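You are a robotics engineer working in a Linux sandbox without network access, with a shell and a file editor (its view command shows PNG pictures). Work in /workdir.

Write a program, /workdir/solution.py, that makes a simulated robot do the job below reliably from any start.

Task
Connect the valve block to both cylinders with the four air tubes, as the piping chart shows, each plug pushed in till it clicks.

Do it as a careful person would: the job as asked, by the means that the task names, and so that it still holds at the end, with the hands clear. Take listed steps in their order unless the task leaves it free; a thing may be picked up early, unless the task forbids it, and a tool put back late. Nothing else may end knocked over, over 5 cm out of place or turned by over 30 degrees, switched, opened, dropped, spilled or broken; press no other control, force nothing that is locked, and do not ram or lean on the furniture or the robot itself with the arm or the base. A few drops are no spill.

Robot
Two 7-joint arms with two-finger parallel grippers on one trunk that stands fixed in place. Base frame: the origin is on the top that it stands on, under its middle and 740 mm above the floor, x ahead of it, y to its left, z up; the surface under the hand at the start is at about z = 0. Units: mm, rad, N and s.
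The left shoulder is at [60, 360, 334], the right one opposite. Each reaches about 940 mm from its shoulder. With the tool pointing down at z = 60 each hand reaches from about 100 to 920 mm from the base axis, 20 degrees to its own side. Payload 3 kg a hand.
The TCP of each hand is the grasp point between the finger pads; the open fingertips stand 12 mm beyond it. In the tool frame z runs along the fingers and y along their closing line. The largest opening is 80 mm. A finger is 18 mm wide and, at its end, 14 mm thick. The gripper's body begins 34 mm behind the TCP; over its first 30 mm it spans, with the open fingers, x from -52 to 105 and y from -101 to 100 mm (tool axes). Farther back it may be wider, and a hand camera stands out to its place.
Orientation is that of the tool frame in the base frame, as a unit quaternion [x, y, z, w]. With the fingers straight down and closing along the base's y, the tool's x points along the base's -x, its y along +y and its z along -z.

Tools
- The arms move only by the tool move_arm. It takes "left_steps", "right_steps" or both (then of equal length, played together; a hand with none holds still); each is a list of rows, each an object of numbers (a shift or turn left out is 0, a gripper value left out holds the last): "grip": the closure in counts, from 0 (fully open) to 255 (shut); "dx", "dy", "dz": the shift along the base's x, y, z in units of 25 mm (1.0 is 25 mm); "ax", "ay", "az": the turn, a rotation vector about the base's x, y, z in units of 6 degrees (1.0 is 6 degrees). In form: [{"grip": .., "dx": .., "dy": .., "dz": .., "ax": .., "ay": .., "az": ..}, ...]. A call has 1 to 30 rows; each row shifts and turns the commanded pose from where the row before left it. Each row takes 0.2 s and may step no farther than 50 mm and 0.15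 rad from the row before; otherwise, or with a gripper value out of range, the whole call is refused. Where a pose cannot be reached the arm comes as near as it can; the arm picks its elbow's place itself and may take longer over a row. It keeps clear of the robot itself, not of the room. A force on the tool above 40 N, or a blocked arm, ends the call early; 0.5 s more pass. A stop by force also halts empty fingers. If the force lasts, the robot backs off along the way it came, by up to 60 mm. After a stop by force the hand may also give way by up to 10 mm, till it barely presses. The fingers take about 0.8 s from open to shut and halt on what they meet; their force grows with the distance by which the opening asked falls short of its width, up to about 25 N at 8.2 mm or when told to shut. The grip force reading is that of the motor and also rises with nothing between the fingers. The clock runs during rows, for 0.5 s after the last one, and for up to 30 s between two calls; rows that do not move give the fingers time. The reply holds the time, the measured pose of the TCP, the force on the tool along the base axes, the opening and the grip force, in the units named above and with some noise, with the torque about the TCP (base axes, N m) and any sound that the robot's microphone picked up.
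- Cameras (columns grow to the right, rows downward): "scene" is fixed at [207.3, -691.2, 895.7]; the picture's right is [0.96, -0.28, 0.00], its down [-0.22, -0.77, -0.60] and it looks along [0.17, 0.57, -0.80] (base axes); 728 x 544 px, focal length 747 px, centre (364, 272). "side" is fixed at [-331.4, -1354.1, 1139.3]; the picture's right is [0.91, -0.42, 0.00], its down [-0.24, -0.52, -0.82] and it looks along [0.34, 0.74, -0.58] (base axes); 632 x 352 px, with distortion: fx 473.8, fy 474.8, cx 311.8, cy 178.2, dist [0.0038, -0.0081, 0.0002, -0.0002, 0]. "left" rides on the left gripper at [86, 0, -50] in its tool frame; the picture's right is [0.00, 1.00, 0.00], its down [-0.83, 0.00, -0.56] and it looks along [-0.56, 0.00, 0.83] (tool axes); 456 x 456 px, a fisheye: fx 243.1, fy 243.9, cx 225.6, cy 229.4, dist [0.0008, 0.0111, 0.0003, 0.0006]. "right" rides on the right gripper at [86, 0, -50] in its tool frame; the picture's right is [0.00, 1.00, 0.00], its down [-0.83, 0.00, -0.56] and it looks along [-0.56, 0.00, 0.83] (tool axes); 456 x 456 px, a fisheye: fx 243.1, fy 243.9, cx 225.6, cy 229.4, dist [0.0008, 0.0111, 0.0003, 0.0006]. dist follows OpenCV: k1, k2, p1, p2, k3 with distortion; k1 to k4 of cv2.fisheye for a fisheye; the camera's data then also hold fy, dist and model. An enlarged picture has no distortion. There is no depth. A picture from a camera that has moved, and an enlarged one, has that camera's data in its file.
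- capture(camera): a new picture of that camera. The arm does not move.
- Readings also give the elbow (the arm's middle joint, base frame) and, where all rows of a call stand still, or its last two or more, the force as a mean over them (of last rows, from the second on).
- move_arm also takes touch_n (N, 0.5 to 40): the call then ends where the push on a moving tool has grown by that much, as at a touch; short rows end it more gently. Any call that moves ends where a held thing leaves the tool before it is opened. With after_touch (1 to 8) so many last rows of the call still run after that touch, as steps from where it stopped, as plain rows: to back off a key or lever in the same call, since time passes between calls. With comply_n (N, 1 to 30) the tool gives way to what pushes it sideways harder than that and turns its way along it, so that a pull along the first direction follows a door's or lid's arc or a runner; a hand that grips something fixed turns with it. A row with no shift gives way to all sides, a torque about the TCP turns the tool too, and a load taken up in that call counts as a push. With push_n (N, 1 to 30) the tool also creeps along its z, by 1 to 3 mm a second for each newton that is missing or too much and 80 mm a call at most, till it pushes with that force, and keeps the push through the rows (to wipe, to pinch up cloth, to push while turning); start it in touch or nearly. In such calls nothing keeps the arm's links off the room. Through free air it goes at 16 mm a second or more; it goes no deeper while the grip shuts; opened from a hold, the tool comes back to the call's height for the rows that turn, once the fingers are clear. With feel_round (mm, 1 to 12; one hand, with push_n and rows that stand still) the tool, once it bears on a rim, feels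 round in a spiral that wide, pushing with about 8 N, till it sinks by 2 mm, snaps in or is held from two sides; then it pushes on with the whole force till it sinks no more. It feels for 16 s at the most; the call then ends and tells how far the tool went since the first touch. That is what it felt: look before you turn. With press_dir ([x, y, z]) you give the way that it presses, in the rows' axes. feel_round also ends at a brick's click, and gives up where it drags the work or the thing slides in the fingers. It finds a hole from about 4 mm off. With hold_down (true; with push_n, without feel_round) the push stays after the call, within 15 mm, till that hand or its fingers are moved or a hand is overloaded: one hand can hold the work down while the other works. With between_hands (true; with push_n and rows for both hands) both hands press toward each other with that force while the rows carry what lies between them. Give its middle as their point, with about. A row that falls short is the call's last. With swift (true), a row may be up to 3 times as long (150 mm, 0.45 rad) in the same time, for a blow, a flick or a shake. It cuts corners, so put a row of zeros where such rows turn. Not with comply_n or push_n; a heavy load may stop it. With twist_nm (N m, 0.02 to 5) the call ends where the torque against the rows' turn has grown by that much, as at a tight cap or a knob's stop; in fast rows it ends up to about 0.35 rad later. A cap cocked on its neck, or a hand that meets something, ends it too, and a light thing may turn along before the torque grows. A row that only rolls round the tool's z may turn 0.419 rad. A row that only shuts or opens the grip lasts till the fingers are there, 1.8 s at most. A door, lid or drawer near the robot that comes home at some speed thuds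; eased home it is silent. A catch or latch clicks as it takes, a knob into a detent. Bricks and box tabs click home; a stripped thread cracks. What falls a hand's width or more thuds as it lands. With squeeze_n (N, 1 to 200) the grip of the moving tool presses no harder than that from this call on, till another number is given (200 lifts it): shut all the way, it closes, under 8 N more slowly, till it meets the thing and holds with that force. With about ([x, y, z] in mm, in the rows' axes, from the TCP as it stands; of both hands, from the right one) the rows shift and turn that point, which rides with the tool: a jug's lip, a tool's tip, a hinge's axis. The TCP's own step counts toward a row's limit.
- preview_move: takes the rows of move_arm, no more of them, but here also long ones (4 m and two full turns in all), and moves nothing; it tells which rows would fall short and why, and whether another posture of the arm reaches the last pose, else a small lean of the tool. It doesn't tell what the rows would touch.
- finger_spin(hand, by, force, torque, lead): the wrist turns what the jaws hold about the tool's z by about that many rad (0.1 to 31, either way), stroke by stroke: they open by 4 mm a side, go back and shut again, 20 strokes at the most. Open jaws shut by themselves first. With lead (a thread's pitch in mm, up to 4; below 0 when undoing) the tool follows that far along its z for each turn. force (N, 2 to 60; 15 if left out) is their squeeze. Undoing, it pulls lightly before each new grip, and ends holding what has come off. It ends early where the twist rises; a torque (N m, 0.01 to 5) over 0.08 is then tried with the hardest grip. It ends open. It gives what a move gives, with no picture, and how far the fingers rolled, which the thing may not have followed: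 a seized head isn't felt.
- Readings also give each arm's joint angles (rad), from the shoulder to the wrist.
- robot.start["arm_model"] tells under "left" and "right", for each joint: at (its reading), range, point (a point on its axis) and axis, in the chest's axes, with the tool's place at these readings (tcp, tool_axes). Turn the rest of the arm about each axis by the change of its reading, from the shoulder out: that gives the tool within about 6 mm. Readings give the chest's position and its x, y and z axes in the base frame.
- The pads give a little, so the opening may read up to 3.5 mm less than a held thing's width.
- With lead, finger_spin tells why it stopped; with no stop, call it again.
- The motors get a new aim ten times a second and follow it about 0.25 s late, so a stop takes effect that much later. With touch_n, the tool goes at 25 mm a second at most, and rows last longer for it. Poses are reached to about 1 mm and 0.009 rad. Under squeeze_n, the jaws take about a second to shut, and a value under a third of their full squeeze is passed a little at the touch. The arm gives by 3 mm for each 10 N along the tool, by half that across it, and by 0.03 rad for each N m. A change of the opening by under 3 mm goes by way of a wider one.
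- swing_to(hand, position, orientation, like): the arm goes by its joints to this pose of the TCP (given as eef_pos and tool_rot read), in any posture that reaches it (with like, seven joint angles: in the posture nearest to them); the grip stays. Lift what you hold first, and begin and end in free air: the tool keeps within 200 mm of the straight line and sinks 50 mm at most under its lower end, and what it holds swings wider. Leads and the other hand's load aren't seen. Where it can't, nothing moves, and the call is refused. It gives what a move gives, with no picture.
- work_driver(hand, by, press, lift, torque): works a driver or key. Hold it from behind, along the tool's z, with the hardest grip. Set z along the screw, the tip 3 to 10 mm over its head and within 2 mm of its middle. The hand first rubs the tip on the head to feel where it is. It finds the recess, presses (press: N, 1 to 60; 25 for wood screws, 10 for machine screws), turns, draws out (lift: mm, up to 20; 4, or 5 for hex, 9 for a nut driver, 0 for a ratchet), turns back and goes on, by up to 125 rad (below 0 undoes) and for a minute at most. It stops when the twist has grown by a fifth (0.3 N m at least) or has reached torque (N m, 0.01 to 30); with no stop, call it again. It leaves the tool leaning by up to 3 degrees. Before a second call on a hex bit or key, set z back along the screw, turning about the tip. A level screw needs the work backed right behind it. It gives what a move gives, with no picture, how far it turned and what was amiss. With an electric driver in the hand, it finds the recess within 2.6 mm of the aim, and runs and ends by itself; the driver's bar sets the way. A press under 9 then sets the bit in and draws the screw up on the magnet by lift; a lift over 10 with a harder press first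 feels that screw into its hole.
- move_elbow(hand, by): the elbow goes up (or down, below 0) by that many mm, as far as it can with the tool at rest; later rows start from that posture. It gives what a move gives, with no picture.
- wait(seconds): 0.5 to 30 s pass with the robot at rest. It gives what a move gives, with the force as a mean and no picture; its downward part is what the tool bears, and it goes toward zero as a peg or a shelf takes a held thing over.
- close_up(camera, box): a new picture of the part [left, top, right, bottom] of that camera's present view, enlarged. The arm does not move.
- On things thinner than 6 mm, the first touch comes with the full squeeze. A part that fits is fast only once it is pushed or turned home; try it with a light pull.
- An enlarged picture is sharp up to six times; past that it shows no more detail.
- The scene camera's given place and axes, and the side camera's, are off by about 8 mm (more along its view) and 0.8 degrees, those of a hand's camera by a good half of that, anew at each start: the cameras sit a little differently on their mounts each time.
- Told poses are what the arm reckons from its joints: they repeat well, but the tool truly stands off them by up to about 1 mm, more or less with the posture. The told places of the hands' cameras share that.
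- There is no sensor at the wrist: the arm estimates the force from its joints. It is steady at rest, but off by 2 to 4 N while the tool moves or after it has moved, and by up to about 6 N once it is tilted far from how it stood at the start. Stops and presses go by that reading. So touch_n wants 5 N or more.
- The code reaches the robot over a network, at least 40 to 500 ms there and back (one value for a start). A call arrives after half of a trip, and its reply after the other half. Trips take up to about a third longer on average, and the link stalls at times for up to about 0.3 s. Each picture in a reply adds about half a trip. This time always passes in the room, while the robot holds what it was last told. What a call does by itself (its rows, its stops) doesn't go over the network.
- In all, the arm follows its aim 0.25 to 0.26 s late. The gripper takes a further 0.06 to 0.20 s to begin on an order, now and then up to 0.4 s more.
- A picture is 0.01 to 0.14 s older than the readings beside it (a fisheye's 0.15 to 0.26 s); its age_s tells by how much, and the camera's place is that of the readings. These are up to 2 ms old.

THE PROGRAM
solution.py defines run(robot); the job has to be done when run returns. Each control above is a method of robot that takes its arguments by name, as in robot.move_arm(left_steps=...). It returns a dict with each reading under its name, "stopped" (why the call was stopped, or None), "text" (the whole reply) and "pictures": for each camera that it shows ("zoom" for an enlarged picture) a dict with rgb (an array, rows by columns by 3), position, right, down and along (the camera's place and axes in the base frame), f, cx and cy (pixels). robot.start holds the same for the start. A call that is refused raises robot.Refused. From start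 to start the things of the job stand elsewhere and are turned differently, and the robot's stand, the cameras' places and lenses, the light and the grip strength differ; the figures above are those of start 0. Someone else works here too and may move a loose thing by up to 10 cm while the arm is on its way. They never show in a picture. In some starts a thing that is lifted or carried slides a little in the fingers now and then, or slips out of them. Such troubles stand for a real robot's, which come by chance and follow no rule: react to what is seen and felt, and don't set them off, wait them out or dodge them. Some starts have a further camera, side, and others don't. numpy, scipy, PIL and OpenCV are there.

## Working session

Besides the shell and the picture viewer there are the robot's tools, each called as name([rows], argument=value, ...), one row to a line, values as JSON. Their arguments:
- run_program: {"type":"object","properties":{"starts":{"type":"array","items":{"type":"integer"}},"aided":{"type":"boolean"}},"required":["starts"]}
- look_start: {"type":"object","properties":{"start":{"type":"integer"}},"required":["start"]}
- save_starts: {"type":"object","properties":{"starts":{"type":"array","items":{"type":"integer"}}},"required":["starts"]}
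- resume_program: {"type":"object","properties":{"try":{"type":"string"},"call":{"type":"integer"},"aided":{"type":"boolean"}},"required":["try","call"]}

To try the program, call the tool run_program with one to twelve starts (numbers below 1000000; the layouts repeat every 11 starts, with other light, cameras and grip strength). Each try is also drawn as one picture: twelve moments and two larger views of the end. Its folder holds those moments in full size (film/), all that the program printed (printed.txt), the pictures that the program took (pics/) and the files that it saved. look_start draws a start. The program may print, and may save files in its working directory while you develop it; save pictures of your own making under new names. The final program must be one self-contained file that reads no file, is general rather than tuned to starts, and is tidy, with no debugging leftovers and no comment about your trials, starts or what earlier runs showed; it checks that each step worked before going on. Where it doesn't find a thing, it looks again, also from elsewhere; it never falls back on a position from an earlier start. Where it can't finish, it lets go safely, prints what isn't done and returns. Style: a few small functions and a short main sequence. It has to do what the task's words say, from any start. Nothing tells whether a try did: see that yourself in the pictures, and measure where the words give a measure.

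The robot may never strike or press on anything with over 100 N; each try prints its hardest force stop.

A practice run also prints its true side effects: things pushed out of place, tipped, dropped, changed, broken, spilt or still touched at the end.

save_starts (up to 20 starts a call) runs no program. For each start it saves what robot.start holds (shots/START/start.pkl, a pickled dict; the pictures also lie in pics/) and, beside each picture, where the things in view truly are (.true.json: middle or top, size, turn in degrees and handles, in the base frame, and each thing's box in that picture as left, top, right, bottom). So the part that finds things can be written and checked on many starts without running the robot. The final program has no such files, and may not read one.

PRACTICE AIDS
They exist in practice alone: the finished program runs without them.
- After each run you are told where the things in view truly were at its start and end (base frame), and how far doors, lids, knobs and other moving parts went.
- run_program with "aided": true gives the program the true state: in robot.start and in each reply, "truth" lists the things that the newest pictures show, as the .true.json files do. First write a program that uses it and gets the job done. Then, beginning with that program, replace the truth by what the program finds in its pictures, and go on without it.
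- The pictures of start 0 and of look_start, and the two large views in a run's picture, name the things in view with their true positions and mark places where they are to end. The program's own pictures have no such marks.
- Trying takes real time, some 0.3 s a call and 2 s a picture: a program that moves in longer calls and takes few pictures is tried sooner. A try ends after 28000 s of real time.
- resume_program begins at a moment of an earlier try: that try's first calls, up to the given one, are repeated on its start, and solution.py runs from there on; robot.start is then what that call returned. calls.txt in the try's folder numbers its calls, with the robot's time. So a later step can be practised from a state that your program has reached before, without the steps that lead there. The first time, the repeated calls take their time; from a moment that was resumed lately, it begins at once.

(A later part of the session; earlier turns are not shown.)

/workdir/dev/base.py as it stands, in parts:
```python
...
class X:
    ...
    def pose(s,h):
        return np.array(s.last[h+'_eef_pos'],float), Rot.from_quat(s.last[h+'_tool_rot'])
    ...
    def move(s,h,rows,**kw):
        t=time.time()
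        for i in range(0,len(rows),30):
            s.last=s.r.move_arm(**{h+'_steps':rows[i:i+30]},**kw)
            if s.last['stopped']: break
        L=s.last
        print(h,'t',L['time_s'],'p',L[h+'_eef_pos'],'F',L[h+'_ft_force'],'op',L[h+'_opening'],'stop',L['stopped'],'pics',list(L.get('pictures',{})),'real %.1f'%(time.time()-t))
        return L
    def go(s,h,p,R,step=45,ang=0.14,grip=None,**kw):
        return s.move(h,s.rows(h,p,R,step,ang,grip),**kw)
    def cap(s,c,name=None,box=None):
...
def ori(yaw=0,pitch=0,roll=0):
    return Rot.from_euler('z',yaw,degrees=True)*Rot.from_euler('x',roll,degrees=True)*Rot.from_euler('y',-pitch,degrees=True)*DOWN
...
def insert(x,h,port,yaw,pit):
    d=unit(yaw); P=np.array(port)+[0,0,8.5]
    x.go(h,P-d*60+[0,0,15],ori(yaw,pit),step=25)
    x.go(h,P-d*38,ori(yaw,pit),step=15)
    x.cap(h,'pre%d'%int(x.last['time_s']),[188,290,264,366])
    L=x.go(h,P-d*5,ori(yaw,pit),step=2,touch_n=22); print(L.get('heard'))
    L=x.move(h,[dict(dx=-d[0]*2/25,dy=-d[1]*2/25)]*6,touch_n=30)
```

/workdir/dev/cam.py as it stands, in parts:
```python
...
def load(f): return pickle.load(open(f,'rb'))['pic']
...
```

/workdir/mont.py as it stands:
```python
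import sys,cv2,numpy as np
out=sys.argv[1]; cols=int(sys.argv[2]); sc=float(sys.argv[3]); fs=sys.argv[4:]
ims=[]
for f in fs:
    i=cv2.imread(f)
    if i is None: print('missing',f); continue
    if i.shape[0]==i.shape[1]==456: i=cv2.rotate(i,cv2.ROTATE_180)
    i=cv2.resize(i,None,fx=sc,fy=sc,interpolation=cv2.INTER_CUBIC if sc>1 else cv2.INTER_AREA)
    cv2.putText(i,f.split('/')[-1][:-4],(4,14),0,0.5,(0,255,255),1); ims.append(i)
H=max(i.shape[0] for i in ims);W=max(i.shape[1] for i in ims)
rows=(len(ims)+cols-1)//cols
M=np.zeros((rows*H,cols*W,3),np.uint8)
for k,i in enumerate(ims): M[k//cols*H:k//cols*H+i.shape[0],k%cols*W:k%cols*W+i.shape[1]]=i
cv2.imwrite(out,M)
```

```bash
cd /workdir; cd runs/010_start7; cut -c1-110 printed.txt | grep -v -E "^None|^cap|133.0, 239|24.0, -161"; python3 ../../mont.py ../../v/a.png 4 1 t3.png g.png g2.png g3.png t4.png g5.png t5.png
```

```text
left t 104.2 p [311.6, -59.3, 52.9] F [1.3, -0.1, -0.2] op 14.7 stop None pics [] real 1.6
left t 105.5 p [311.6, -59.3, 52.9] F [4.1, -0.4, -0.3] op 14.7 stop None pics [] real 1.2
left t 106.6 p [311.6, -59.3, 52.9] F [6.8, -0.5, -0.4] op 14.7 stop None pics [] real 1.2
left t 107.8 p [310.9, -59.1, 52.9] F [8.0, -1.0, -3.4] op 14.7 stop None pics [] real 1.3
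left t 109.0 p [309.9, -59.3, 53.0] F [8.4, 0.0, -1.0] op 14.7 stop None pics [] real 1.3
left t 110.2 p [309.3, -59.3, 53.1] F [8.8, -0.6, -3.1] op 14.7 stop None pics [] real 1.9
left t 111.4 p [308.5, -59.1, 52.8] F [8.8, 0.0, -0.6] op 14.7 stop None pics [] real 1.2
left t 112.6 p [305.2, -59.2, 53.0] F [3.0, -0.1, -2.4] op 14.7 stop None pics [] real 1.4
left t 113.8 p [304.6, -59.2, 52.9] F [2.5, 1.0, 0.3] op 14.7 stop None pics [] real 1.2
left t 115.0 p [302.7, -59.1, 52.7] F [2.1, 2.2, 0.3] op 14.7 stop None pics [] real 1.3
left t 116.2 p [301.0, -59.0, 53.1] F [-0.5, 1.8, -2.0] op 14.7 stop None pics [] real 2.0
left t 117.4 p [299.7, -59.1, 53.0] F [-0.4, 2.4, 0.8] op 14.7 stop None pics [] real 1.3
pop
left t 118.6 p [298.6, -59.1, 53.1] F [-1.3, 2.2, -1.8] op 14.7 stop None pics [] real 1.2
left t 119.8 p [297.8, -59.3, 53.0] F [-0.9, 1.2, 1.1] op 14.7 stop None pics [] real 1.2
    blue tube plug [317.0, 84.0, 45.0] -115.0 90
left t 122.8 p [311.9, -59.1, 53.1] F [-2.1, -1.7, 1.3] op 14.7 stop stopped in row 12 (left hand): the force 
snap
    blue tube plug [317.0, 84.0, 45.0] -114.0 90
left t 124.2 p [311.8, -59.2, 52.9] F [-1.3, -1.1, 0.9] op 14.7 stop stopped in row 4 (left hand): the force o
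    blue tube plug [317.0, 84.0, 45.0] -114.0 90
left t 125.9 p [312.0, -59.3, 53.1] F [-2.5, -0.7, 1.2] op 14.7 stop stopped in row 6 (left hand): the force o
    blue tube plug [317.0, 84.0, 45.0] -114.0 90
left t 127.5 p [311.9, -59.1, 53.0] F [-1.5, -0.2, 1.3] op 25.6 stop None pics [] real 1.3
left t 128.4 p [296.5, -59.1, 123.2] F [0.5, 0.7, 0.3] op 25.6 stop None pics [] real 0.6
left t 130.4 p [216.2, -0.7, 289.8] F [0.0, -0.8, -0.3] op 25.6 stop None pics [] real 1.2
    blue tube plug [317.0, 84.0, 45.0] -114.0 90
left t 134.0 p [204.0, -61.0, 89.8] F [-0.4, 2.0, 1.7] op 29.6 stop None pics [] real 2.1
left t 135.0 p [205.9, -59.0, 26.5] F [2.3, 0.0, 5.4] op 29.8 stop None pics [] real 1.1
left t 136.4 p [206.6, -59.7, 23.5] F [3.4, 1.2, 6.2] op 30.0 stop stopped in row 4 (left hand): the force on 
left t 137.2 p [206.2, -59.9, 23.8] F [4.3, 1.1, 5.9] op 30.0 stop None pics [] real 1.3
left t 138.4 p [208.7, -59.9, 25.1] F [10.1, 2.2, 8.9] op 0.0 stop None pics [] real 1.9
left t 139.5 p [204.6, -59.4, 48.1] F [0.8, 0.7, 0.3] op 0.0 stop None pics [] real 1.7
    black tube plug [205.0, 271.0, 7.0] -102.0 90
    black tube plug [230.0, -141.0, 7.0] -47.0 90
    black tube plug [318.0, 272.0, 7.0] -98.0 90
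    black tube plug [290.0, -141.0, 7.0] -90.0 90
left t 141.1 p [140.9, -100.2, 40.5] F [-0.9, 1.8, 0.3] op 0.0 stop None pics [] real 1.8
    black tube plug [205.0, 271.0, 7.0] -102.0 90
    black tube plug [230.0, -141.0, 7.0] -47.0 90
    black tube plug [318.0, 272.0, 7.0] -98.0 90
    black tube plug [290.0, -141.0, 7.0] -90.0 90
left t 142.2 p [139.0, -100.4, 17.8] F [-0.7, 0.3, 0.6] op 0.0 stop None pics [] real 1.1
left t 143.4 p [139.1, -100.4, 17.9] F [-0.9, 0.7, 0.6] op 26.0 stop None pics [] real 1.6
left t 144.6 p [160.4, -99.0, 120.2] F [0.9, -0.2, 0.4] op 26.0 stop None pics [] real 1.3
left t 147.8 p [215.1, -1.0, 289.9] F [-1.6, 0.5, -1.0] op 26.0 stop None pics [] real 1.9
    black tube plug [205.0, 271.0, 7.0] -102.0 90
    black tube plug [230.0, -141.0, 7.0] -47.0 90
    black tube plug [318.0, 272.0, 7.0] -98.0 90
    black tube plug [290.0, -141.0, 7.0] -90.0 90
left t 152.0 p [296.8, -115.3, 100.7] F [-0.1, 0.5, 0.3] op 0.0 stop None pics [] real 2.3
left t 153.2 p [296.9, -114.6, 31.5] F [0.3, 0.4, 1.3] op 0.0 stop None pics [] real 0.7
left t 154.6 p [297.2, -115.7, 27.4] F [-0.1, 0.9, 1.1] op 0.0 stop stopped in row 4 (left hand): the force on
left t 158.0 p [197.0, -115.3, 25.9] F [-0.1, 0.5, 0.6] op 0.0 stop None pics [] real 3.4
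    black tube plug [197.0, 272.0, 7.0] 178.0 90
    black tube plug [214.0, -143.0, 7.0] 5.0 91
    black tube plug [309.0, 272.0, 7.0] 177.0 90
    black tube plug [281.0, -141.0, 7.0] -5.0 91
left t 159.9 p [197.9, -115.2, 115.5] F [-0.8, 0.6, 1.6] op 0.0 stop None pics [] real 1.0
left t 161.9 p [213.6, 0.0, 290.2] F [0.0, 0.7, -1.0] op 0.0 stop None pics [] real 1.2
    black tube plug [197.0, 272.0, 7.0] 178.0 90
    black tube plug [214.0, -143.0, 7.0] 5.0 91
    black tube plug [309.0, 272.0, 7.0] 177.0 90
    black tube plug [281.0, -141.0, 7.0] -5.0 91
```

View /workdir/v/a.png

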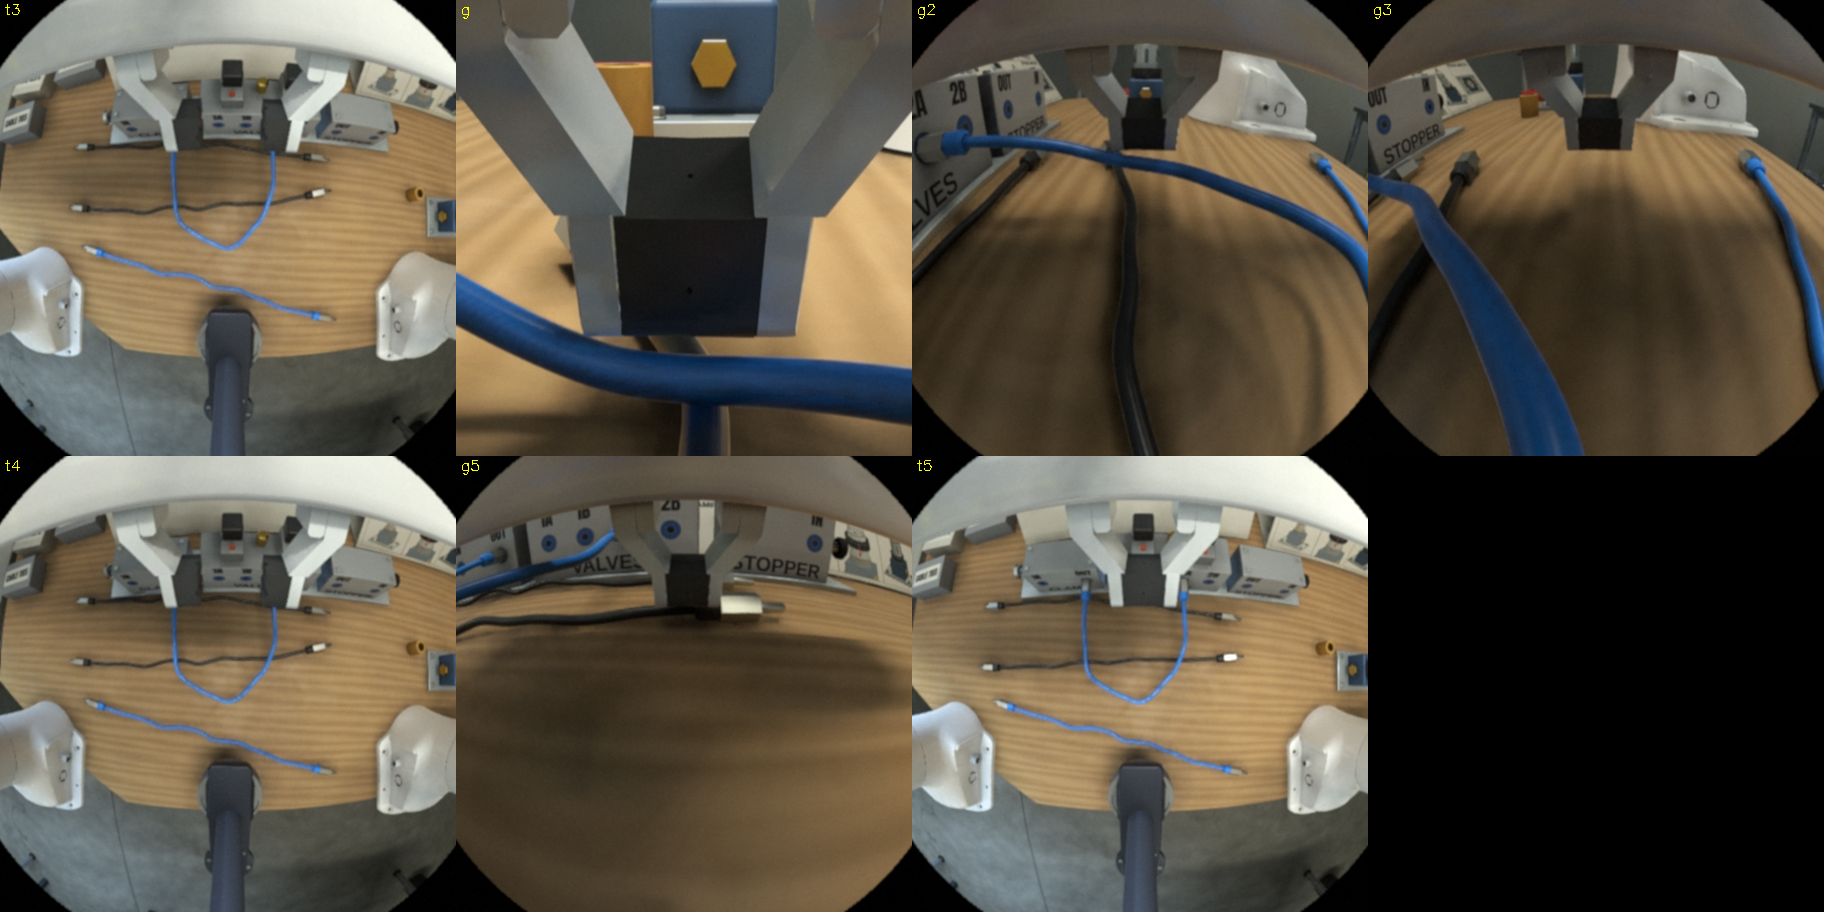

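```bash
cd /workdir; cat > dev/fk.py <<'EOF'
import numpy as np, pickle
from scipy.spatial.transform import Rotation as Rot
def fk(m,q):
    p=np.array(m['tcp'],float); R=Rot.from_matrix(np.array(m['tool_axes']).T)
    for i in range(6,-1,-1):
        T=Rot.from_rotvec(np.array(m['axis'][i])*(q[i]-m['at'][i])); o=np.array(m['point'][i])
        p=o+T.apply(p-o); R=T*R
    return p+[0,0,334],R
EOF
python3 -c "
import sys; sys.path.insert(0,'dev')
from fk import *
M=pickle.load(open('shots/0/start.pkl','rb'))['arm_model']
for h in ('left','right'):
  for q in ([-1.05,-0.2,0,2.1,0,1.242,0],[0.946,-0.394,0.283,2.744,-0.351,0.686,1.477]):
    p,R=fk(M[h],q); print(h,p.round(1),R.as_matrix().round(2).tolist())
"
cat > dev/e9.py <<'EOF'
PARKQ=[-1.05,-0.2,0,2.1,0,1.24,0]
def park(x,h):
    s=1 if h=='left' else -1
    x.last=x.r.swing_to(hand=h,position=[310,s*790,400],orientation=list(ori(s*60).as_quat()),like=PARKQ)
    print('park',x.last['time_s'],x.last[h+'_joint angles'],x.last['stopped'])
def hub(x,h):
    x.last=x.r.swing_to(hand=h,position=[210,0,320],orientation=list(ori(0,-15).as_quat()),like=[1.0,-0.1,0.1,2.3,0,1.0,1.1])
    print('hub',x.last['time_s'],x.last[h+'_joint angles'],x.last['stopped'])
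def run(robot):
    x=X(robot)
    for h in ('right','left'):
        p,R=x.pose(h); x.go(h,[p[0]-60,p[1],420],R)
    park(x,'right')
    for h in ('left','right'):
        hub(x,h); k=h[0]
        x.cap(h,k+'_top')
        for i,b in enumerate([[20,60,230,270],[125,60,335,270],[226,60,436,270]]): x.cap(h,k+'_z%d'%i,b)
        pickle.dump(x.r.capture(camera='scene')['truth'],open(k+'_truth.pkl','wb'))
        s=1 if h=='left' else -1
        for i,(p,yaw,pit) in enumerate([([230,-70,190],0,0),([250,20,130],-35,0),([250,-70,110],0,20),([250,-120,130],35,0)]):
            x.go(h,p,ori(yaw,pit)); x.move(h,[{}]); x.cap(h,k+'_c%d'%i)
        x.cap(h,k+'_f',[128,260,328,400])
        x.go(h,[230,-70,200],ori(0,0))
        x.go(h,[210,0,320],ori(0,-15))
        if h=='left': park(x,h)
EOF
cat dev/base.py dev/cam.py dev/e9.py > solution.py
```

```text
left [306.8 790.3 407. ] [[-0.5, -0.87, -0.0], [-0.87, 0.5, -0.0], [0.0, 0.0, -1.0]]
left [ 2.296e+02 -1.000e-01  2.497e+02] [[-0.94, -0.0, 0.34], [0.0, 1.0, 0.0], [-0.34, 0.0, -0.94]]
right [ 306.8 -790.3  407.1] [[-0.5, 0.87, -0.0], [0.87, 0.5, 0.0], [0.0, -0.0, -1.0]]
right [2.296e+02 1.000e-01 2.498e+02] [[-0.94, -0.0, 0.34], [-0.0, 1.0, -0.0], [-0.34, -0.0, -0.94]]
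```

run_program(starts=[0], aided=true)

```text
start 0: the program ran to its end; ended at 61 s after 46 calls; force stops 0; side effects: none; picture: runs/011_start0/film.png
truly, at the start (base frame, mm): blue air tube middle [93.0, 3.0, 4.0]; blue tube plug middle [79.0, 210.0, 7.0], turned -83.0 degrees; blue tube plug middle [100.0, -204.0, 7.0], turned -66.0 degrees; black air tube middle [230.0, 75.0, 4.0]; black tube plug middle [158.0, 270.0, 7.0], turned -98.0 degrees; black tube plug middle [308.0, -117.0, 7.0], turned -62.0 degrees; blue air tube middle [246.0, -117.0, 7.0]; blue tube plug middle [304.0, 81.0, 7.0], turned -22.0 degrees; blue tube plug middle [200.0, -319.0, 8.0], turned 168.0 degrees; black air tube middle [271.0, -88.0, 10.0]; black tube plug middle [309.0, 115.0, 14.0], turned 66.0 degrees; black tube plug middle [218.0, -288.0, 7.0], turned -147.0 degrees; leaflet middle [529.0, -445.0, 133.0], turned -90.0 degrees; piping chart middle [549.0, -8.0, 133.0], turned -91.0 degrees; shim carton middle [595.0, 315.0, 23.0], turned -93.0 degrees; fuse carton middle [500.0, 310.0, 23.0], turned -85.0 degrees
truly, at the end (base frame, mm): blue air tube middle [93.0, 3.0, 4.0]; blue tube plug middle [79.0, 210.0, 7.0], turned -83.0 degrees; blue tube plug middle [100.0, -204.0, 7.0], turned -66.0 degrees; black air tube middle [230.0, 75.0, 4.0]; black tube plug middle [158.0, 270.0, 7.0], turned -98.0 degrees; black tube plug middle [308.0, -117.0, 7.0], turned -62.0 degrees; blue air tube middle [246.0, -117.0, 7.0]; blue tube plug middle [304.0, 81.0, 7.0], turned -22.0 degrees; blue tube plug middle [200.0, -319.0, 8.0], turned 168.0 degrees; black air tube middle [271.0, -88.0, 10.0]; black tube plug middle [309.0, 115.0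, 14.0], turned 66.0 degrees; black tube plug middle [218.0, -288.0, 7.0], turned -147.0 degrees; piping chart middle [549.0, -8.0, 133.0], turned -91.0 degrees
56, 3) real 1.5
left t 12.4 p [229.3, -70.0, 189.9] F [-1.4, 0.1, -0.2] op 80.0 stop None pics [] real 1.4
left t 13.5 p [229.3, -69.8, 190.0] F [-0.8, -0.1, -0.9] op 80.0 stop None pics [] real 0.7
cap left l_c0 (456, 456, 3) real 1.5
left t 16.2 p [250.8, 20.4, 129.8] F [-0.5, -1.6, 0.5] op 80.0 stop None pics [] real 1.5
left t 17.3 p [250.5, 20.3, 129.9] F [-1.4, -2.5, 0.4] op 80.0 stop None pics [] real 1.3
cap left l_c1 (456, 456, 3) real 1.8
left t 20.1 p [249.8, -70.3, 109.6] F [-3.0, -1.6, 0.7] op 80.0 stop None pics [] real 1.8
left t 21.2 p [250.1, -70.0, 109.9] F [-2.1, -1.6, 1.5] op 80.0 stop None pics [] real 0.9
cap left l_c2 (456, 456, 3) real 1.9
left t 23.8 p [249.5, -120.2, 130.4] F [-1.5, -1.0, 2.2] op 80.0 stop None pics [] real 1.9
left t 24.9 p [249.6, -119.9, 130.4] F [-1.2, -0.9, 2.5] op 80.0 stop None pics [] real 0.9
cap left l_c3 (456, 456, 3) real 1.9
cap left l_f (456, 456, 3) real 1.7
left t 28.2 p [230.7, -69.6, 199.6] F [-0.4, -2.3, -0.4] op 80.0 stop None pics [] real 1.7
left t 29.9 p [209.9, -0.4, 320.7] F [-0.1, -1.7, 1.6] op 80.0 stop None pics [] real 1.7
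park 34.2 [-1.005, -0.192, -0.037, 2.108, -0.009, 1.227, 0.009] None
hub 38.7 [1.059, -0.398, 0.017, 2.503, 0.255, 1.171, 0.96] None
cap right r_top (456, 456, 3) real 1.7
cap right r_z0 (456, 456, 3) real 1.4
cap right r_z1 (456, 456, 3) real 1.7
cap right r_z2 (456, 456, 3) real 1.6
right t 43.4 p [229.7, -70.6, 190.4] F [0.1, -1.9, 0.5] op 80.0 stop None pics [] real 1.7
right t 44.5 p [229.7, -70.7, 190.3] F [0.1, -0.4, 0.8] op 80.0 stop None pics [] real 0.9
cap right r_c0 (456, 456, 3) real 1.8
right t 47.2 p [249.8, 20.1, 129.1] F [1.4, -0.8, -1.1] op 80.0 stop None pics [] real 1.6
right t 48.3 p [249.8, 19.8, 129.1] F [0.3, -0.2, -0.4] op 80.0 stop None pics [] real 1.6
cap right r_c1 (456, 456, 3) real 2.0
right t 51.0 p [250.3, -70.9, 110.5] F [1.1, -1.4, 0.3] op 80.0 stop None pics [] real 1.7
right t 52.1 p [250.4, -70.7, 110.4] F [1.3, -1.6, 0.1] op 80.0 stop None pics [] real 0.7
cap right r_c2 (456, 456, 3) real 1.8
right t 54.8 p [249.8, -119.4, 130.3] F [1.4, -0.8, -0.6] op 80.0 stop None pics [] real 2.1
right t 55.9 p [249.9, -119.4, 130.3] F [0.9, -1.6, -0.5] op 80.0 stop None pics [] real 1.1
cap right r_c3 (456, 456, 3) real 2.1
cap right r_f (456, 456, 3) real 1.7
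right t 59.2 p [229.0, -70.2, 199.8] F [1.5, -2.0, -0.1] op 80.0 stop None pics [] real 1.4
right t 60.9 p [210.3, 0.2, 319.5] F [1.8, -1.2, -0.4] op 80.0 stop None pics [] real 1.7
```

```bash
cd /workdir; cd runs/011_start0; python3 ../../mont.py ../../v/a.png 4 1 l_top.png l_z2.png l_z1.png l_z0.png l_c0.png l_c1.png l_c2.png l_c3.png r_top.png r_c1.png r_c3.png r_f.png
```

```text
(no output)
```

View /workdir/v/a.png

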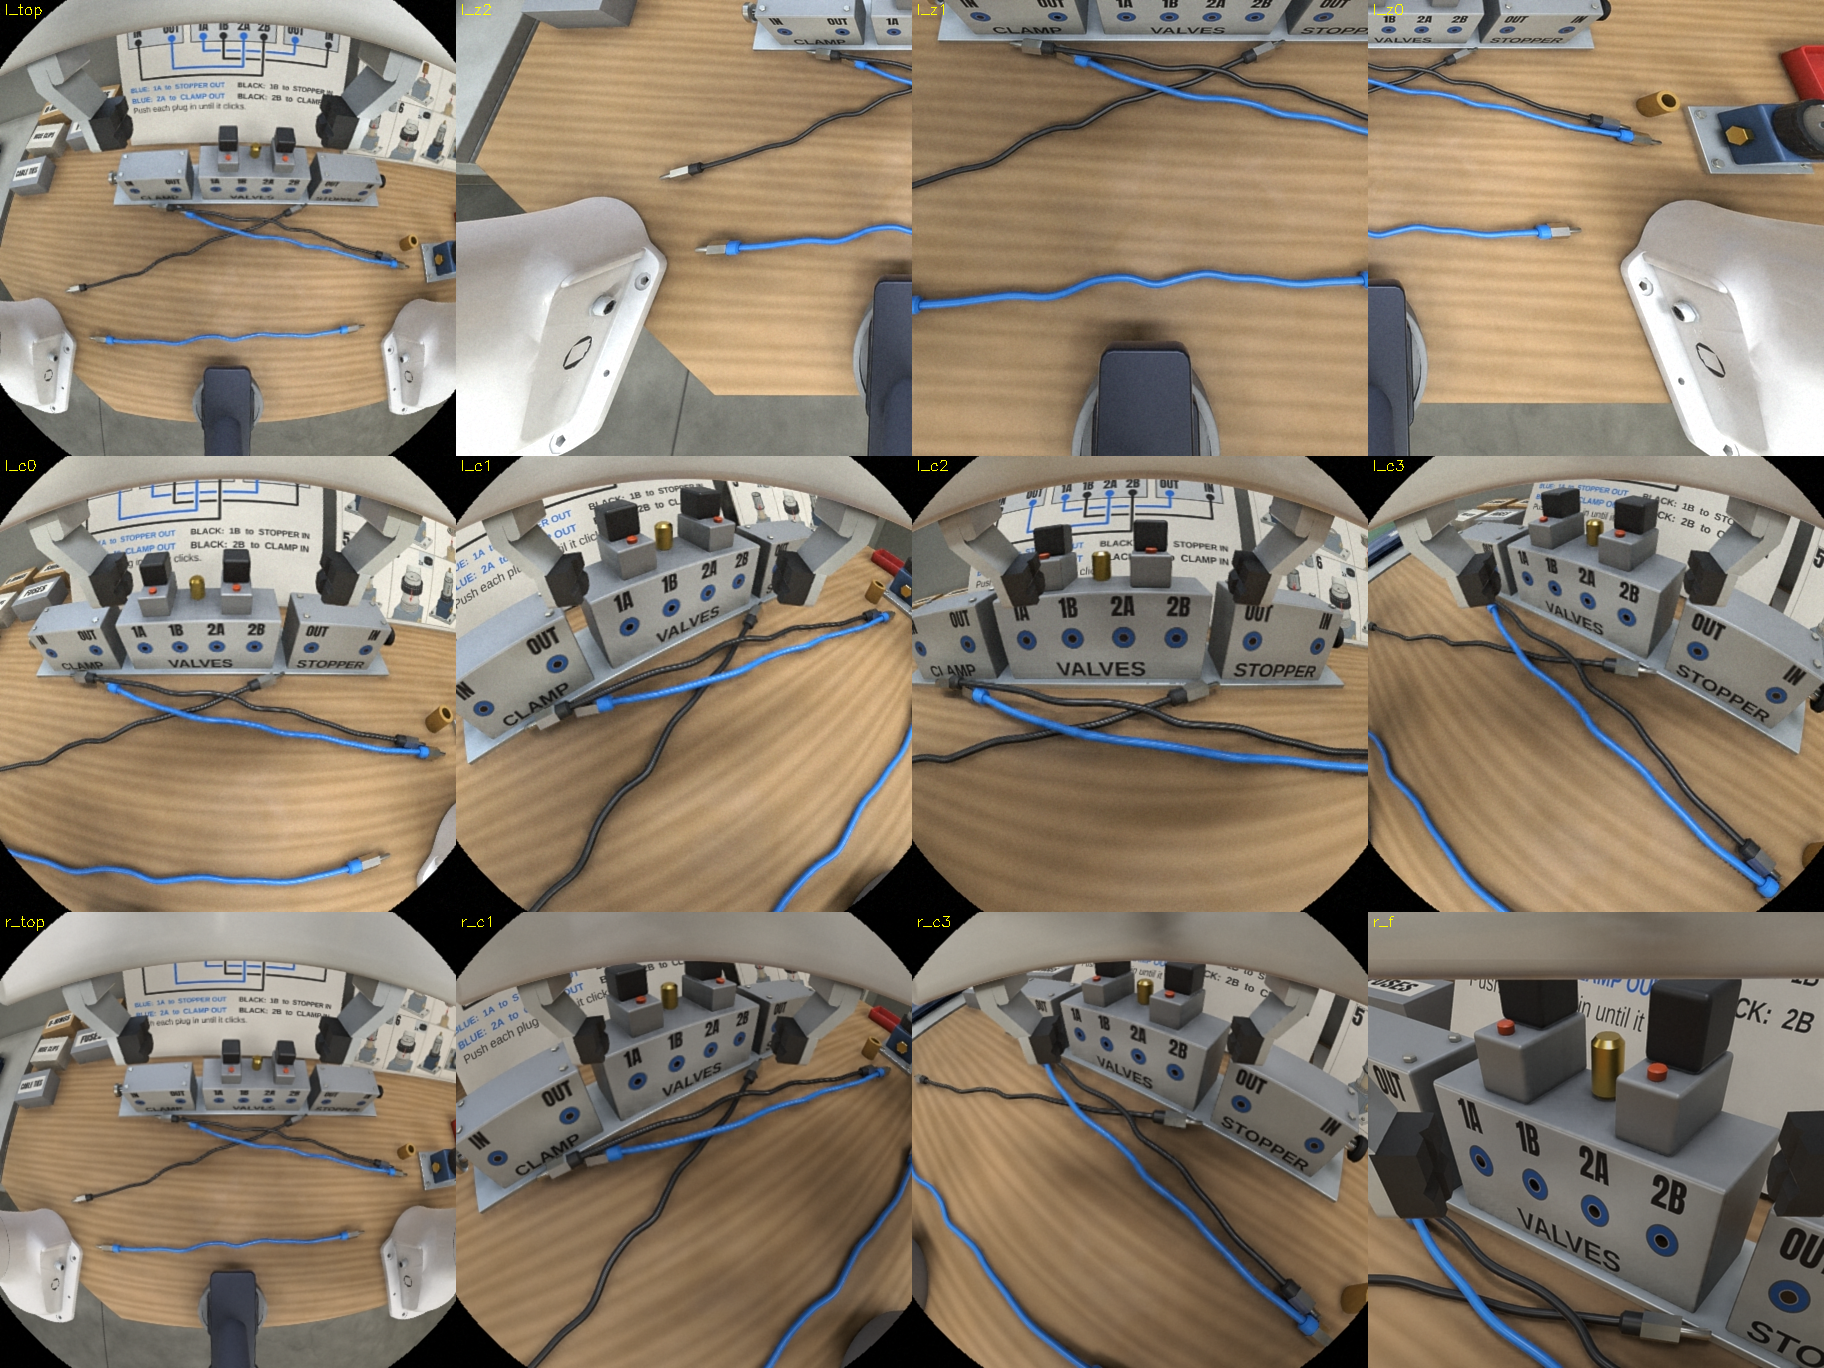

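```bash
cd /workdir; sed -i 's/\[\[20,60,230,270\],\[125,60,335,270\],\[226,60,436,270\]\]/[[25,75,225,275],[127,75,327,275],[226,75,426,275]]/' dev/e9.py; cat dev/base.py dev/cam.py dev/e9.py > solution.py
```

```text
(no output)
```

run_program(starts=[1,2,3,4,5,6,7,8,9,10], aided=true)

```text
start 1: the program ran to its end; ended at 66 s after 46 calls; force stops 0; side effects: none; picture: runs/012_start1/film.png
truly, at the start (base frame, mm): blue air tube middle [75.0, 53.0, 4.0]; blue tube plug middle [134.0, 252.0, 7.0], turned -104.0 degrees; blue tube plug middle [9.0, -143.0, 7.0], turned -87.0 degrees; black air tube middle [248.0, -133.0, 8.0]; black tube plug middle [291.0, 69.0, 7.0], turned 78.0 degrees; black tube plug middle [196.0, -334.0, 7.0], turned -74.0 degrees; blue air tube middle [248.0, 56.0, 6.0]; blue tube plug middle [217.0, 261.0, 7.0], turned 168.0 degrees; blue tube plug middle [272.0, -149.0, 7.0], turned -79.0 degrees; black air tube middle [244.0, -8.0, 4.0]; black tube plug middle [269.0, 198.0, 7.0], turned -88.0 degrees; black tube plug middle [212.0, -213.0, 7.0], turned -84.0 degrees; leaflet middle [529.0, -445.0, 133.0], turned -90.0 degrees; piping chart middle [547.0, 3.0, 133.0], turned -91.0 degrees; fuse carton middle [500.0, 310.0, 23.0], turned -85.0 degrees; shim carton middle [595.0, 315.0, 23.0], turned -93.0 degrees
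truly, at the end (base frame, mm): blue air tube middle [75.0, 53.0, 4.0]; blue tube plug middle [134.0, 252.0, 7.0], turned -104.0 degrees; blue tube plug middle [9.0, -143.0, 7.0], turned -87.0 degrees; black air tube middle [248.0, -133.0, 8.0]; black tube plug middle [291.0, 69.0, 7.0], turned 78.0 degrees; black tube plug middle [196.0, -334.0, 7.0], turned -74.0 degrees; blue air tube middle [248.0, 56.0, 6.0]; blue tube plug middle [217.0, 261.0, 7.0], turned 168.0 degrees; blue tube plug middle [272.0, -149.0, 7.0], turned -79.0 degrees; black air tube middle [244.0, -8.0, 4.0]; black tube plug middle [269.0, 198.0, 7.0], turned -88.0 degrees; black tube plug middle [212.0, -213.0, 7.0], turned -84.0 degrees; piping chart middle [547.0, 3.0, 133.0], turned -91.0 degrees
) real 1.8
left t 13.8 p [230.2, -70.7, 190.3] F [0.7, 0.2, -0.4] op 80.0 stop None pics [] real 1.9
left t 15.0 p [230.3, -70.4, 190.4] F [1.1, -0.2, -0.7] op 80.0 stop None pics [] real 0.9
cap left l_c0 (456, 456, 3) real 2.3
left t 17.8 p [249.4, 20.8, 130.2] F [1.7, -0.7, -1.3] op 80.0 stop None pics [] real 1.9
left t 19.0 p [249.7, 20.5, 130.2] F [2.1, -0.7, -1.6] op 80.0 stop None pics [] real 1.7
cap left l_c1 (456, 456, 3) real 1.9
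left t 21.7 p [250.2, -70.1, 109.7] F [2.6, -0.7, -1.5] op 80.0 stop None pics [] real 1.7
left t 22.9 p [250.3, -70.0, 110.0] F [2.8, -0.4, -1.1] op 80.0 stop None pics [] real 0.9
cap left l_c2 (456, 456, 3) real 3.0
left t 25.7 p [249.5, -119.7, 129.0] F [1.5, -0.1, -2.0] op 80.0 stop None pics [] real 2.0
left t 26.9 p [249.5, -119.7, 129.3] F [2.4, 0.0, -2.0] op 80.0 stop None pics [] real 0.9
cap left l_c3 (456, 456, 3) real 1.7
cap left l_f (456, 456, 3) real 2.0
left t 30.4 p [230.2, -70.3, 200.0] F [1.4, -0.5, -0.9] op 80.0 stop None pics [] real 2.7
left t 32.3 p [209.4, -0.1, 319.6] F [0.9, -2.0, -0.6] op 80.0 stop None pics [] real 1.6
park 36.8 [-0.995, -0.194, -0.047, 2.11, -0.009, 1.223, 0.009] None
hub 41.4 [1.061, -0.394, 0.017, 2.501, 0.255, 1.176, 0.96] None
cap right r_top (456, 456, 3) real 2.3
cap right r_z0 (456, 456, 3) real 2.5
cap right r_z1 (456, 456, 3) real 2.7
cap right r_z2 (456, 456, 3) real 2.5
right t 46.9 p [230.5, -70.2, 190.2] F [-0.6, 1.1, -0.1] op 80.0 stop None pics [] real 1.8
right t 48.1 p [230.6, -70.2, 190.4] F [-1.4, 0.5, 0.1] op 80.0 stop None pics [] real 1.2
cap right r_c0 (456, 456, 3) real 1.9
right t 51.0 p [250.3, 20.1, 129.5] F [-2.2, -0.7, -0.4] op 80.0 stop None pics [] real 2.4
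right t 52.2 p [250.4, 19.9, 129.7] F [-1.6, -1.1, -0.4] op 80.0 stop None pics [] real 1.9
cap right r_c1 (456, 456, 3) real 2.5
right t 55.1 p [249.4, -70.6, 109.9] F [-1.8, -1.7, -1.9] op 80.0 stop None pics [] real 2.3
right t 56.4 p [249.3, -70.2, 110.1] F [-2.6, -1.6, -1.8] op 80.0 stop None pics [] real 1.0
cap right r_c2 (456, 456, 3) real 2.3
right t 59.2 p [250.1, -119.7, 129.9] F [-1.3, -0.2, -1.6] op 80.0 stop None pics [] real 2.0
right t 60.5 p [250.4, -119.6, 129.8] F [-2.0, -0.7, -2.0] op 80.0 stop None pics [] real 1.0
cap right r_c3 (456, 456, 3) real 2.1
cap right r_f (456, 456, 3) real 2.1
right t 64.0 p [229.3, -70.8, 200.0] F [-1.6, 0.2, -0.8] op 80.0 stop None pics [] real 2.2
right t 65.8 p [210.8, 0.7, 319.9] F [-0.4, -0.3, -1.5] op 80.0 stop None pics [] real 1.9

start 2: the program ran to its end; ended at 49 s after 46 calls; force stops 0; side effects: none; picture: runs/012_start2/film.png
truly, at the start (base frame, mm): blue air tube middle [145.0, -24.0, 7.0]; blue tube plug middle [195.0, 176.0, 7.0], turned -155.0 degrees; blue tube plug middle [58.0, -210.0, 7.0], turned 52.0 degrees; black air tube middle [125.0, 21.0, 4.0]; black tube plug middle [98.0, 226.0, 7.0], turned -96.0 degrees; black tube plug middle [153.0, -184.0, 7.0], turned -90.0 degrees; blue air tube middle [293.0, 8.0, 4.0]; blue tube plug middle [285.0, 215.0, 7.0], turned -85.0 degrees; blue tube plug middle [292.0, -199.0, 7.0], turned -68.0 degrees; black air tube middle [234.0, -82.0, 4.0]; black tube plug middle [273.0, 122.0, 7.0], turned -98.0 degrees; black tube plug middle [188.0, -283.0, 7.0], turned -81.0 degrees; piping chart middle [533.0, 9.0, 133.0], turned -89.0 degrees; leaflet middle [529.0, -445.0, 133.0], turned -90.0 degrees; fuse carton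 middle [500.0, 310.0, 23.0], turned -85.0 degrees; shim carton middle [595.0, 315.0, 23.0], turned -93.0 degrees
truly, at the end (base frame, mm): blue air tube middle [145.0, -24.0, 7.0]; blue tube plug middle [195.0, 176.0, 7.0], turned -155.0 degrees; blue tube plug middle [58.0, -210.0, 7.0], turned 52.0 degrees; black air tube middle [125.0, 21.0, 4.0]; black tube plug middle [98.0, 226.0, 7.0], turned -96.0 degrees; black tube plug middle [153.0, -184.0, 7.0], turned -90.0 degrees; blue air tube middle [293.0, 8.0, 4.0]; blue tube plug middle [285.0, 215.0, 7.0], turned -85.0 degrees; blue tube plug middle [292.0, -199.0, 7.0], turned -68.0 degrees; black air tube middle [234.0, -82.0, 4.0]; black tube plug middle [273.0, 122.0, 7.0], turned -98.0 degrees; black tube plug middle [188.0, -283.0, 7.0], turned -81.0 degrees; piping chart middle [533.0, 9.0, 133.0], turned -89.0 degrees
56, 456, 3) real 2.2
left t 10.0 p [229.2, -70.2, 189.9] F [0.1, -0.1, 0.0] op 80.0 stop None pics [] real 1.5
left t 10.9 p [229.2, -70.0, 189.9] F [0.1, 0.0, -0.3] op 80.0 stop None pics [] real 0.8
cap left l_c0 (456, 456, 3) real 2.2
left t 12.8 p [251.2, 19.9, 130.3] F [-0.3, -0.6, 1.2] op 80.0 stop None pics [] real 1.8
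left t 13.7 p [251.1, 19.9, 130.2] F [0.0, -0.8, 1.3] op 80.0 stop None pics [] real 0.8
cap left l_c1 (456, 456, 3) real 3.1
left t 15.8 p [250.1, -70.3, 109.3] F [-0.9, -0.3, -0.3] op 80.0 stop None pics [] real 1.8
left t 16.7 p [250.3, -70.1, 109.6] F [-1.0, -0.6, 0.0] op 80.0 stop None pics [] real 0.7
cap left l_c2 (456, 456, 3) real 1.9
left t 18.9 p [249.0, -119.2, 129.9] F [0.1, 0.9, -0.7] op 80.0 stop None pics [] real 1.7
left t 19.7 p [249.0, -119.7, 129.9] F [-0.4, 0.5, -0.1] op 80.0 stop None pics [] real 1.7
cap left l_c3 (456, 456, 3) real 1.6
cap left l_f (456, 456, 3) real 1.5
left t 22.1 p [230.1, -70.2, 199.9] F [0.5, -0.1, -0.9] op 80.0 stop None pics [] real 1.7
left t 23.6 p [209.7, 0.2, 320.0] F [0.4, -0.5, 1.0] op 80.0 stop None pics [] real 1.4
park 28.1 [-0.998, -0.192, -0.042, 2.11, -0.007, 1.225, 0.005] None
hub 32.3 [1.065, -0.393, 0.012, 2.496, 0.253, 1.18, 0.96] None
cap right r_top (456, 456, 3) real 2.3
cap right r_z0 (456, 456, 3) real 1.8
cap right r_z1 (456, 456, 3) real 1.5
cap right r_z2 (456, 456, 3) real 1.4
right t 35.2 p [229.6, -70.7, 190.4] F [-1.2, 0.5, -0.7] op 80.0 stop None pics [] real 1.8
right t 36.0 p [229.6, -70.9, 189.9] F [-1.2, 0.5, -0.4] op 80.0 stop None pics [] real 1.1
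cap right r_c0 (456, 456, 3) real 1.7
right t 38.0 p [250.5, 20.7, 129.8] F [0.2, -2.6, -0.5] op 80.0 stop None pics [] real 1.8
right t 38.9 p [250.5, 20.2, 129.9] F [0.3, -2.4, -0.8] op 80.0 stop None pics [] real 0.9
cap right r_c1 (456, 456, 3) real 2.2
right t 41.0 p [249.8, -69.9, 109.8] F [-1.5, 0.0, 0.1] op 80.0 stop None pics [] real 2.0
right t 41.9 p [249.8, -69.5, 109.6] F [-1.6, -0.1, 0.2] op 80.0 stop None pics [] real 0.8
cap right r_c2 (456, 456, 3) real 1.5
right t 44.1 p [250.1, -119.6, 130.3] F [-1.4, 0.3, -1.5] op 80.0 stop None pics [] real 1.8
right t 45.0 p [250.2, -119.6, 130.1] F [-0.9, 0.3, -1.3] op 80.0 stop None pics [] real 1.5
cap right r_c3 (456, 456, 3) real 1.3
cap right r_f (456, 456, 3) real 1.3
right t 47.2 p [229.9, -70.7, 200.4] F [-0.2, -0.8, -1.4] op 80.0 stop None pics [] real 1.5
right t 48.7 p [209.0, 0.4, 320.1] F [0.6, -0.4, -2.4] op 80.0 stop None pics [] real 1.4

start 3: the program ran to its end; ended at 43 s after 46 calls; force stops 0; side effects: none; picture: runs/012_start3/film.png
truly, at the start (base frame, mm): blue air tube middle [64.0, -32.0, 4.0]; blue tube plug middle [86.0, 174.0, 7.0], turned -94.0 degrees; blue tube plug middle [34.0, -237.0, 7.0], turned -76.0 degrees; black air tube middle [215.0, -41.0, 4.0]; black tube plug middle [207.0, 166.0, 7.0], turned -67.0 degrees; black tube plug middle [214.0, -248.0, 7.0], turned -79.0 degrees; blue air tube middle [214.0, -251.0, 8.0]; blue tube plug middle [98.0, -84.0, 7.0], turned 134.0 degrees; blue tube plug middle [282.0, -444.0, 7.0], turned 28.0 degrees; black air tube middle [288.0, -102.0, 6.0]; black tube plug middle [260.0, 104.0, 7.0], turned -174.0 degrees; black tube plug middle [304.0, -308.0, 7.0], turned 3.0 degrees; piping chart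 middle [545.0, -95.0, 133.0], turned -88.0 degrees; filter bowl middle [200.0, -550.0, 111.0], turned -90.0 degrees; baffle nut middle [200.0, -550.0, 106.0], turned -90.0 degrees; leaflet middle [529.0, -545.0, 133.0], turned -90.0 degrees
truly, at the end (base frame, mm): blue air tube middle [64.0, -32.0, 4.0]; blue tube plug middle [86.0, 174.0, 7.0], turned -94.0 degrees; blue tube plug middle [34.0, -237.0, 7.0], turned -76.0 degrees; black air tube middle [215.0, -41.0, 4.0]; black tube plug middle [207.0, 166.0, 7.0], turned -67.0 degrees; black tube plug middle [214.0, -248.0, 7.0], turned -79.0 degrees; blue air tube middle [214.0, -251.0, 8.0]; blue tube plug middle [98.0, -84.0, 7.0], turned 134.0 degrees; blue tube plug middle [282.0, -444.0, 7.0], turned 28.0 degrees; black air tube middle [288.0, -102.0, 6.0]; black tube plug middle [260.0, 104.0, 7.0], turned -174.0 degrees; black tube plug middle [304.0, -308.0, 7.0], turned 3.0 degrees; piping chart middle [545.0, -95.0, 133.0], turned -88.0 degrees
eft l_z2 (456, 456, 3) real 1.5
left t 8.1 p [230.1, -69.8, 190.5] F [1.3, -0.8, -0.2] op 79.9 stop None pics [] real 1.5
left t 8.8 p [230.0, -70.2, 190.5] F [1.6, -0.9, -0.1] op 79.9 stop None pics [] real 0.9
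cap left l_c0 (456, 456, 3) real 1.9
left t 10.7 p [250.1, 20.2, 130.0] F [-0.3, -2.2, 1.0] op 79.9 stop None pics [] real 1.6
left t 11.5 p [250.1, 20.2, 130.0] F [-0.4, -1.8, 0.6] op 79.9 stop None pics [] real 0.7
cap left l_c1 (456, 456, 3) real 2.2
left t 13.4 p [249.9, -70.3, 109.7] F [1.9, 0.0, -0.9] op 79.9 stop None pics [] real 2.1
left t 14.2 p [250.2, -70.1, 110.1] F [1.6, -0.2, -0.9] op 79.9 stop None pics [] real 0.8
cap left l_c2 (456, 456, 3) real 2.0
left t 16.0 p [250.3, -120.9, 129.9] F [0.5, 0.9, -1.2] op 79.9 stop None pics [] real 2.0
left t 16.8 p [250.5, -120.5, 129.9] F [0.2, 0.8, -1.0] op 79.9 stop None pics [] real 0.8
cap left l_c3 (456, 456, 3) real 2.9
cap left l_f (456, 456, 3) real 1.9
left t 18.6 p [230.0, -69.2, 200.3] F [0.4, -2.4, -0.9] op 79.9 stop None pics [] real 1.6
left t 20.0 p [210.0, 0.1, 319.4] F [1.8, -1.4, -0.5] op 79.9 stop None pics [] real 1.4
park 24.5 [-0.998, -0.192, -0.044, 2.11, -0.01, 1.223, 0.01] None
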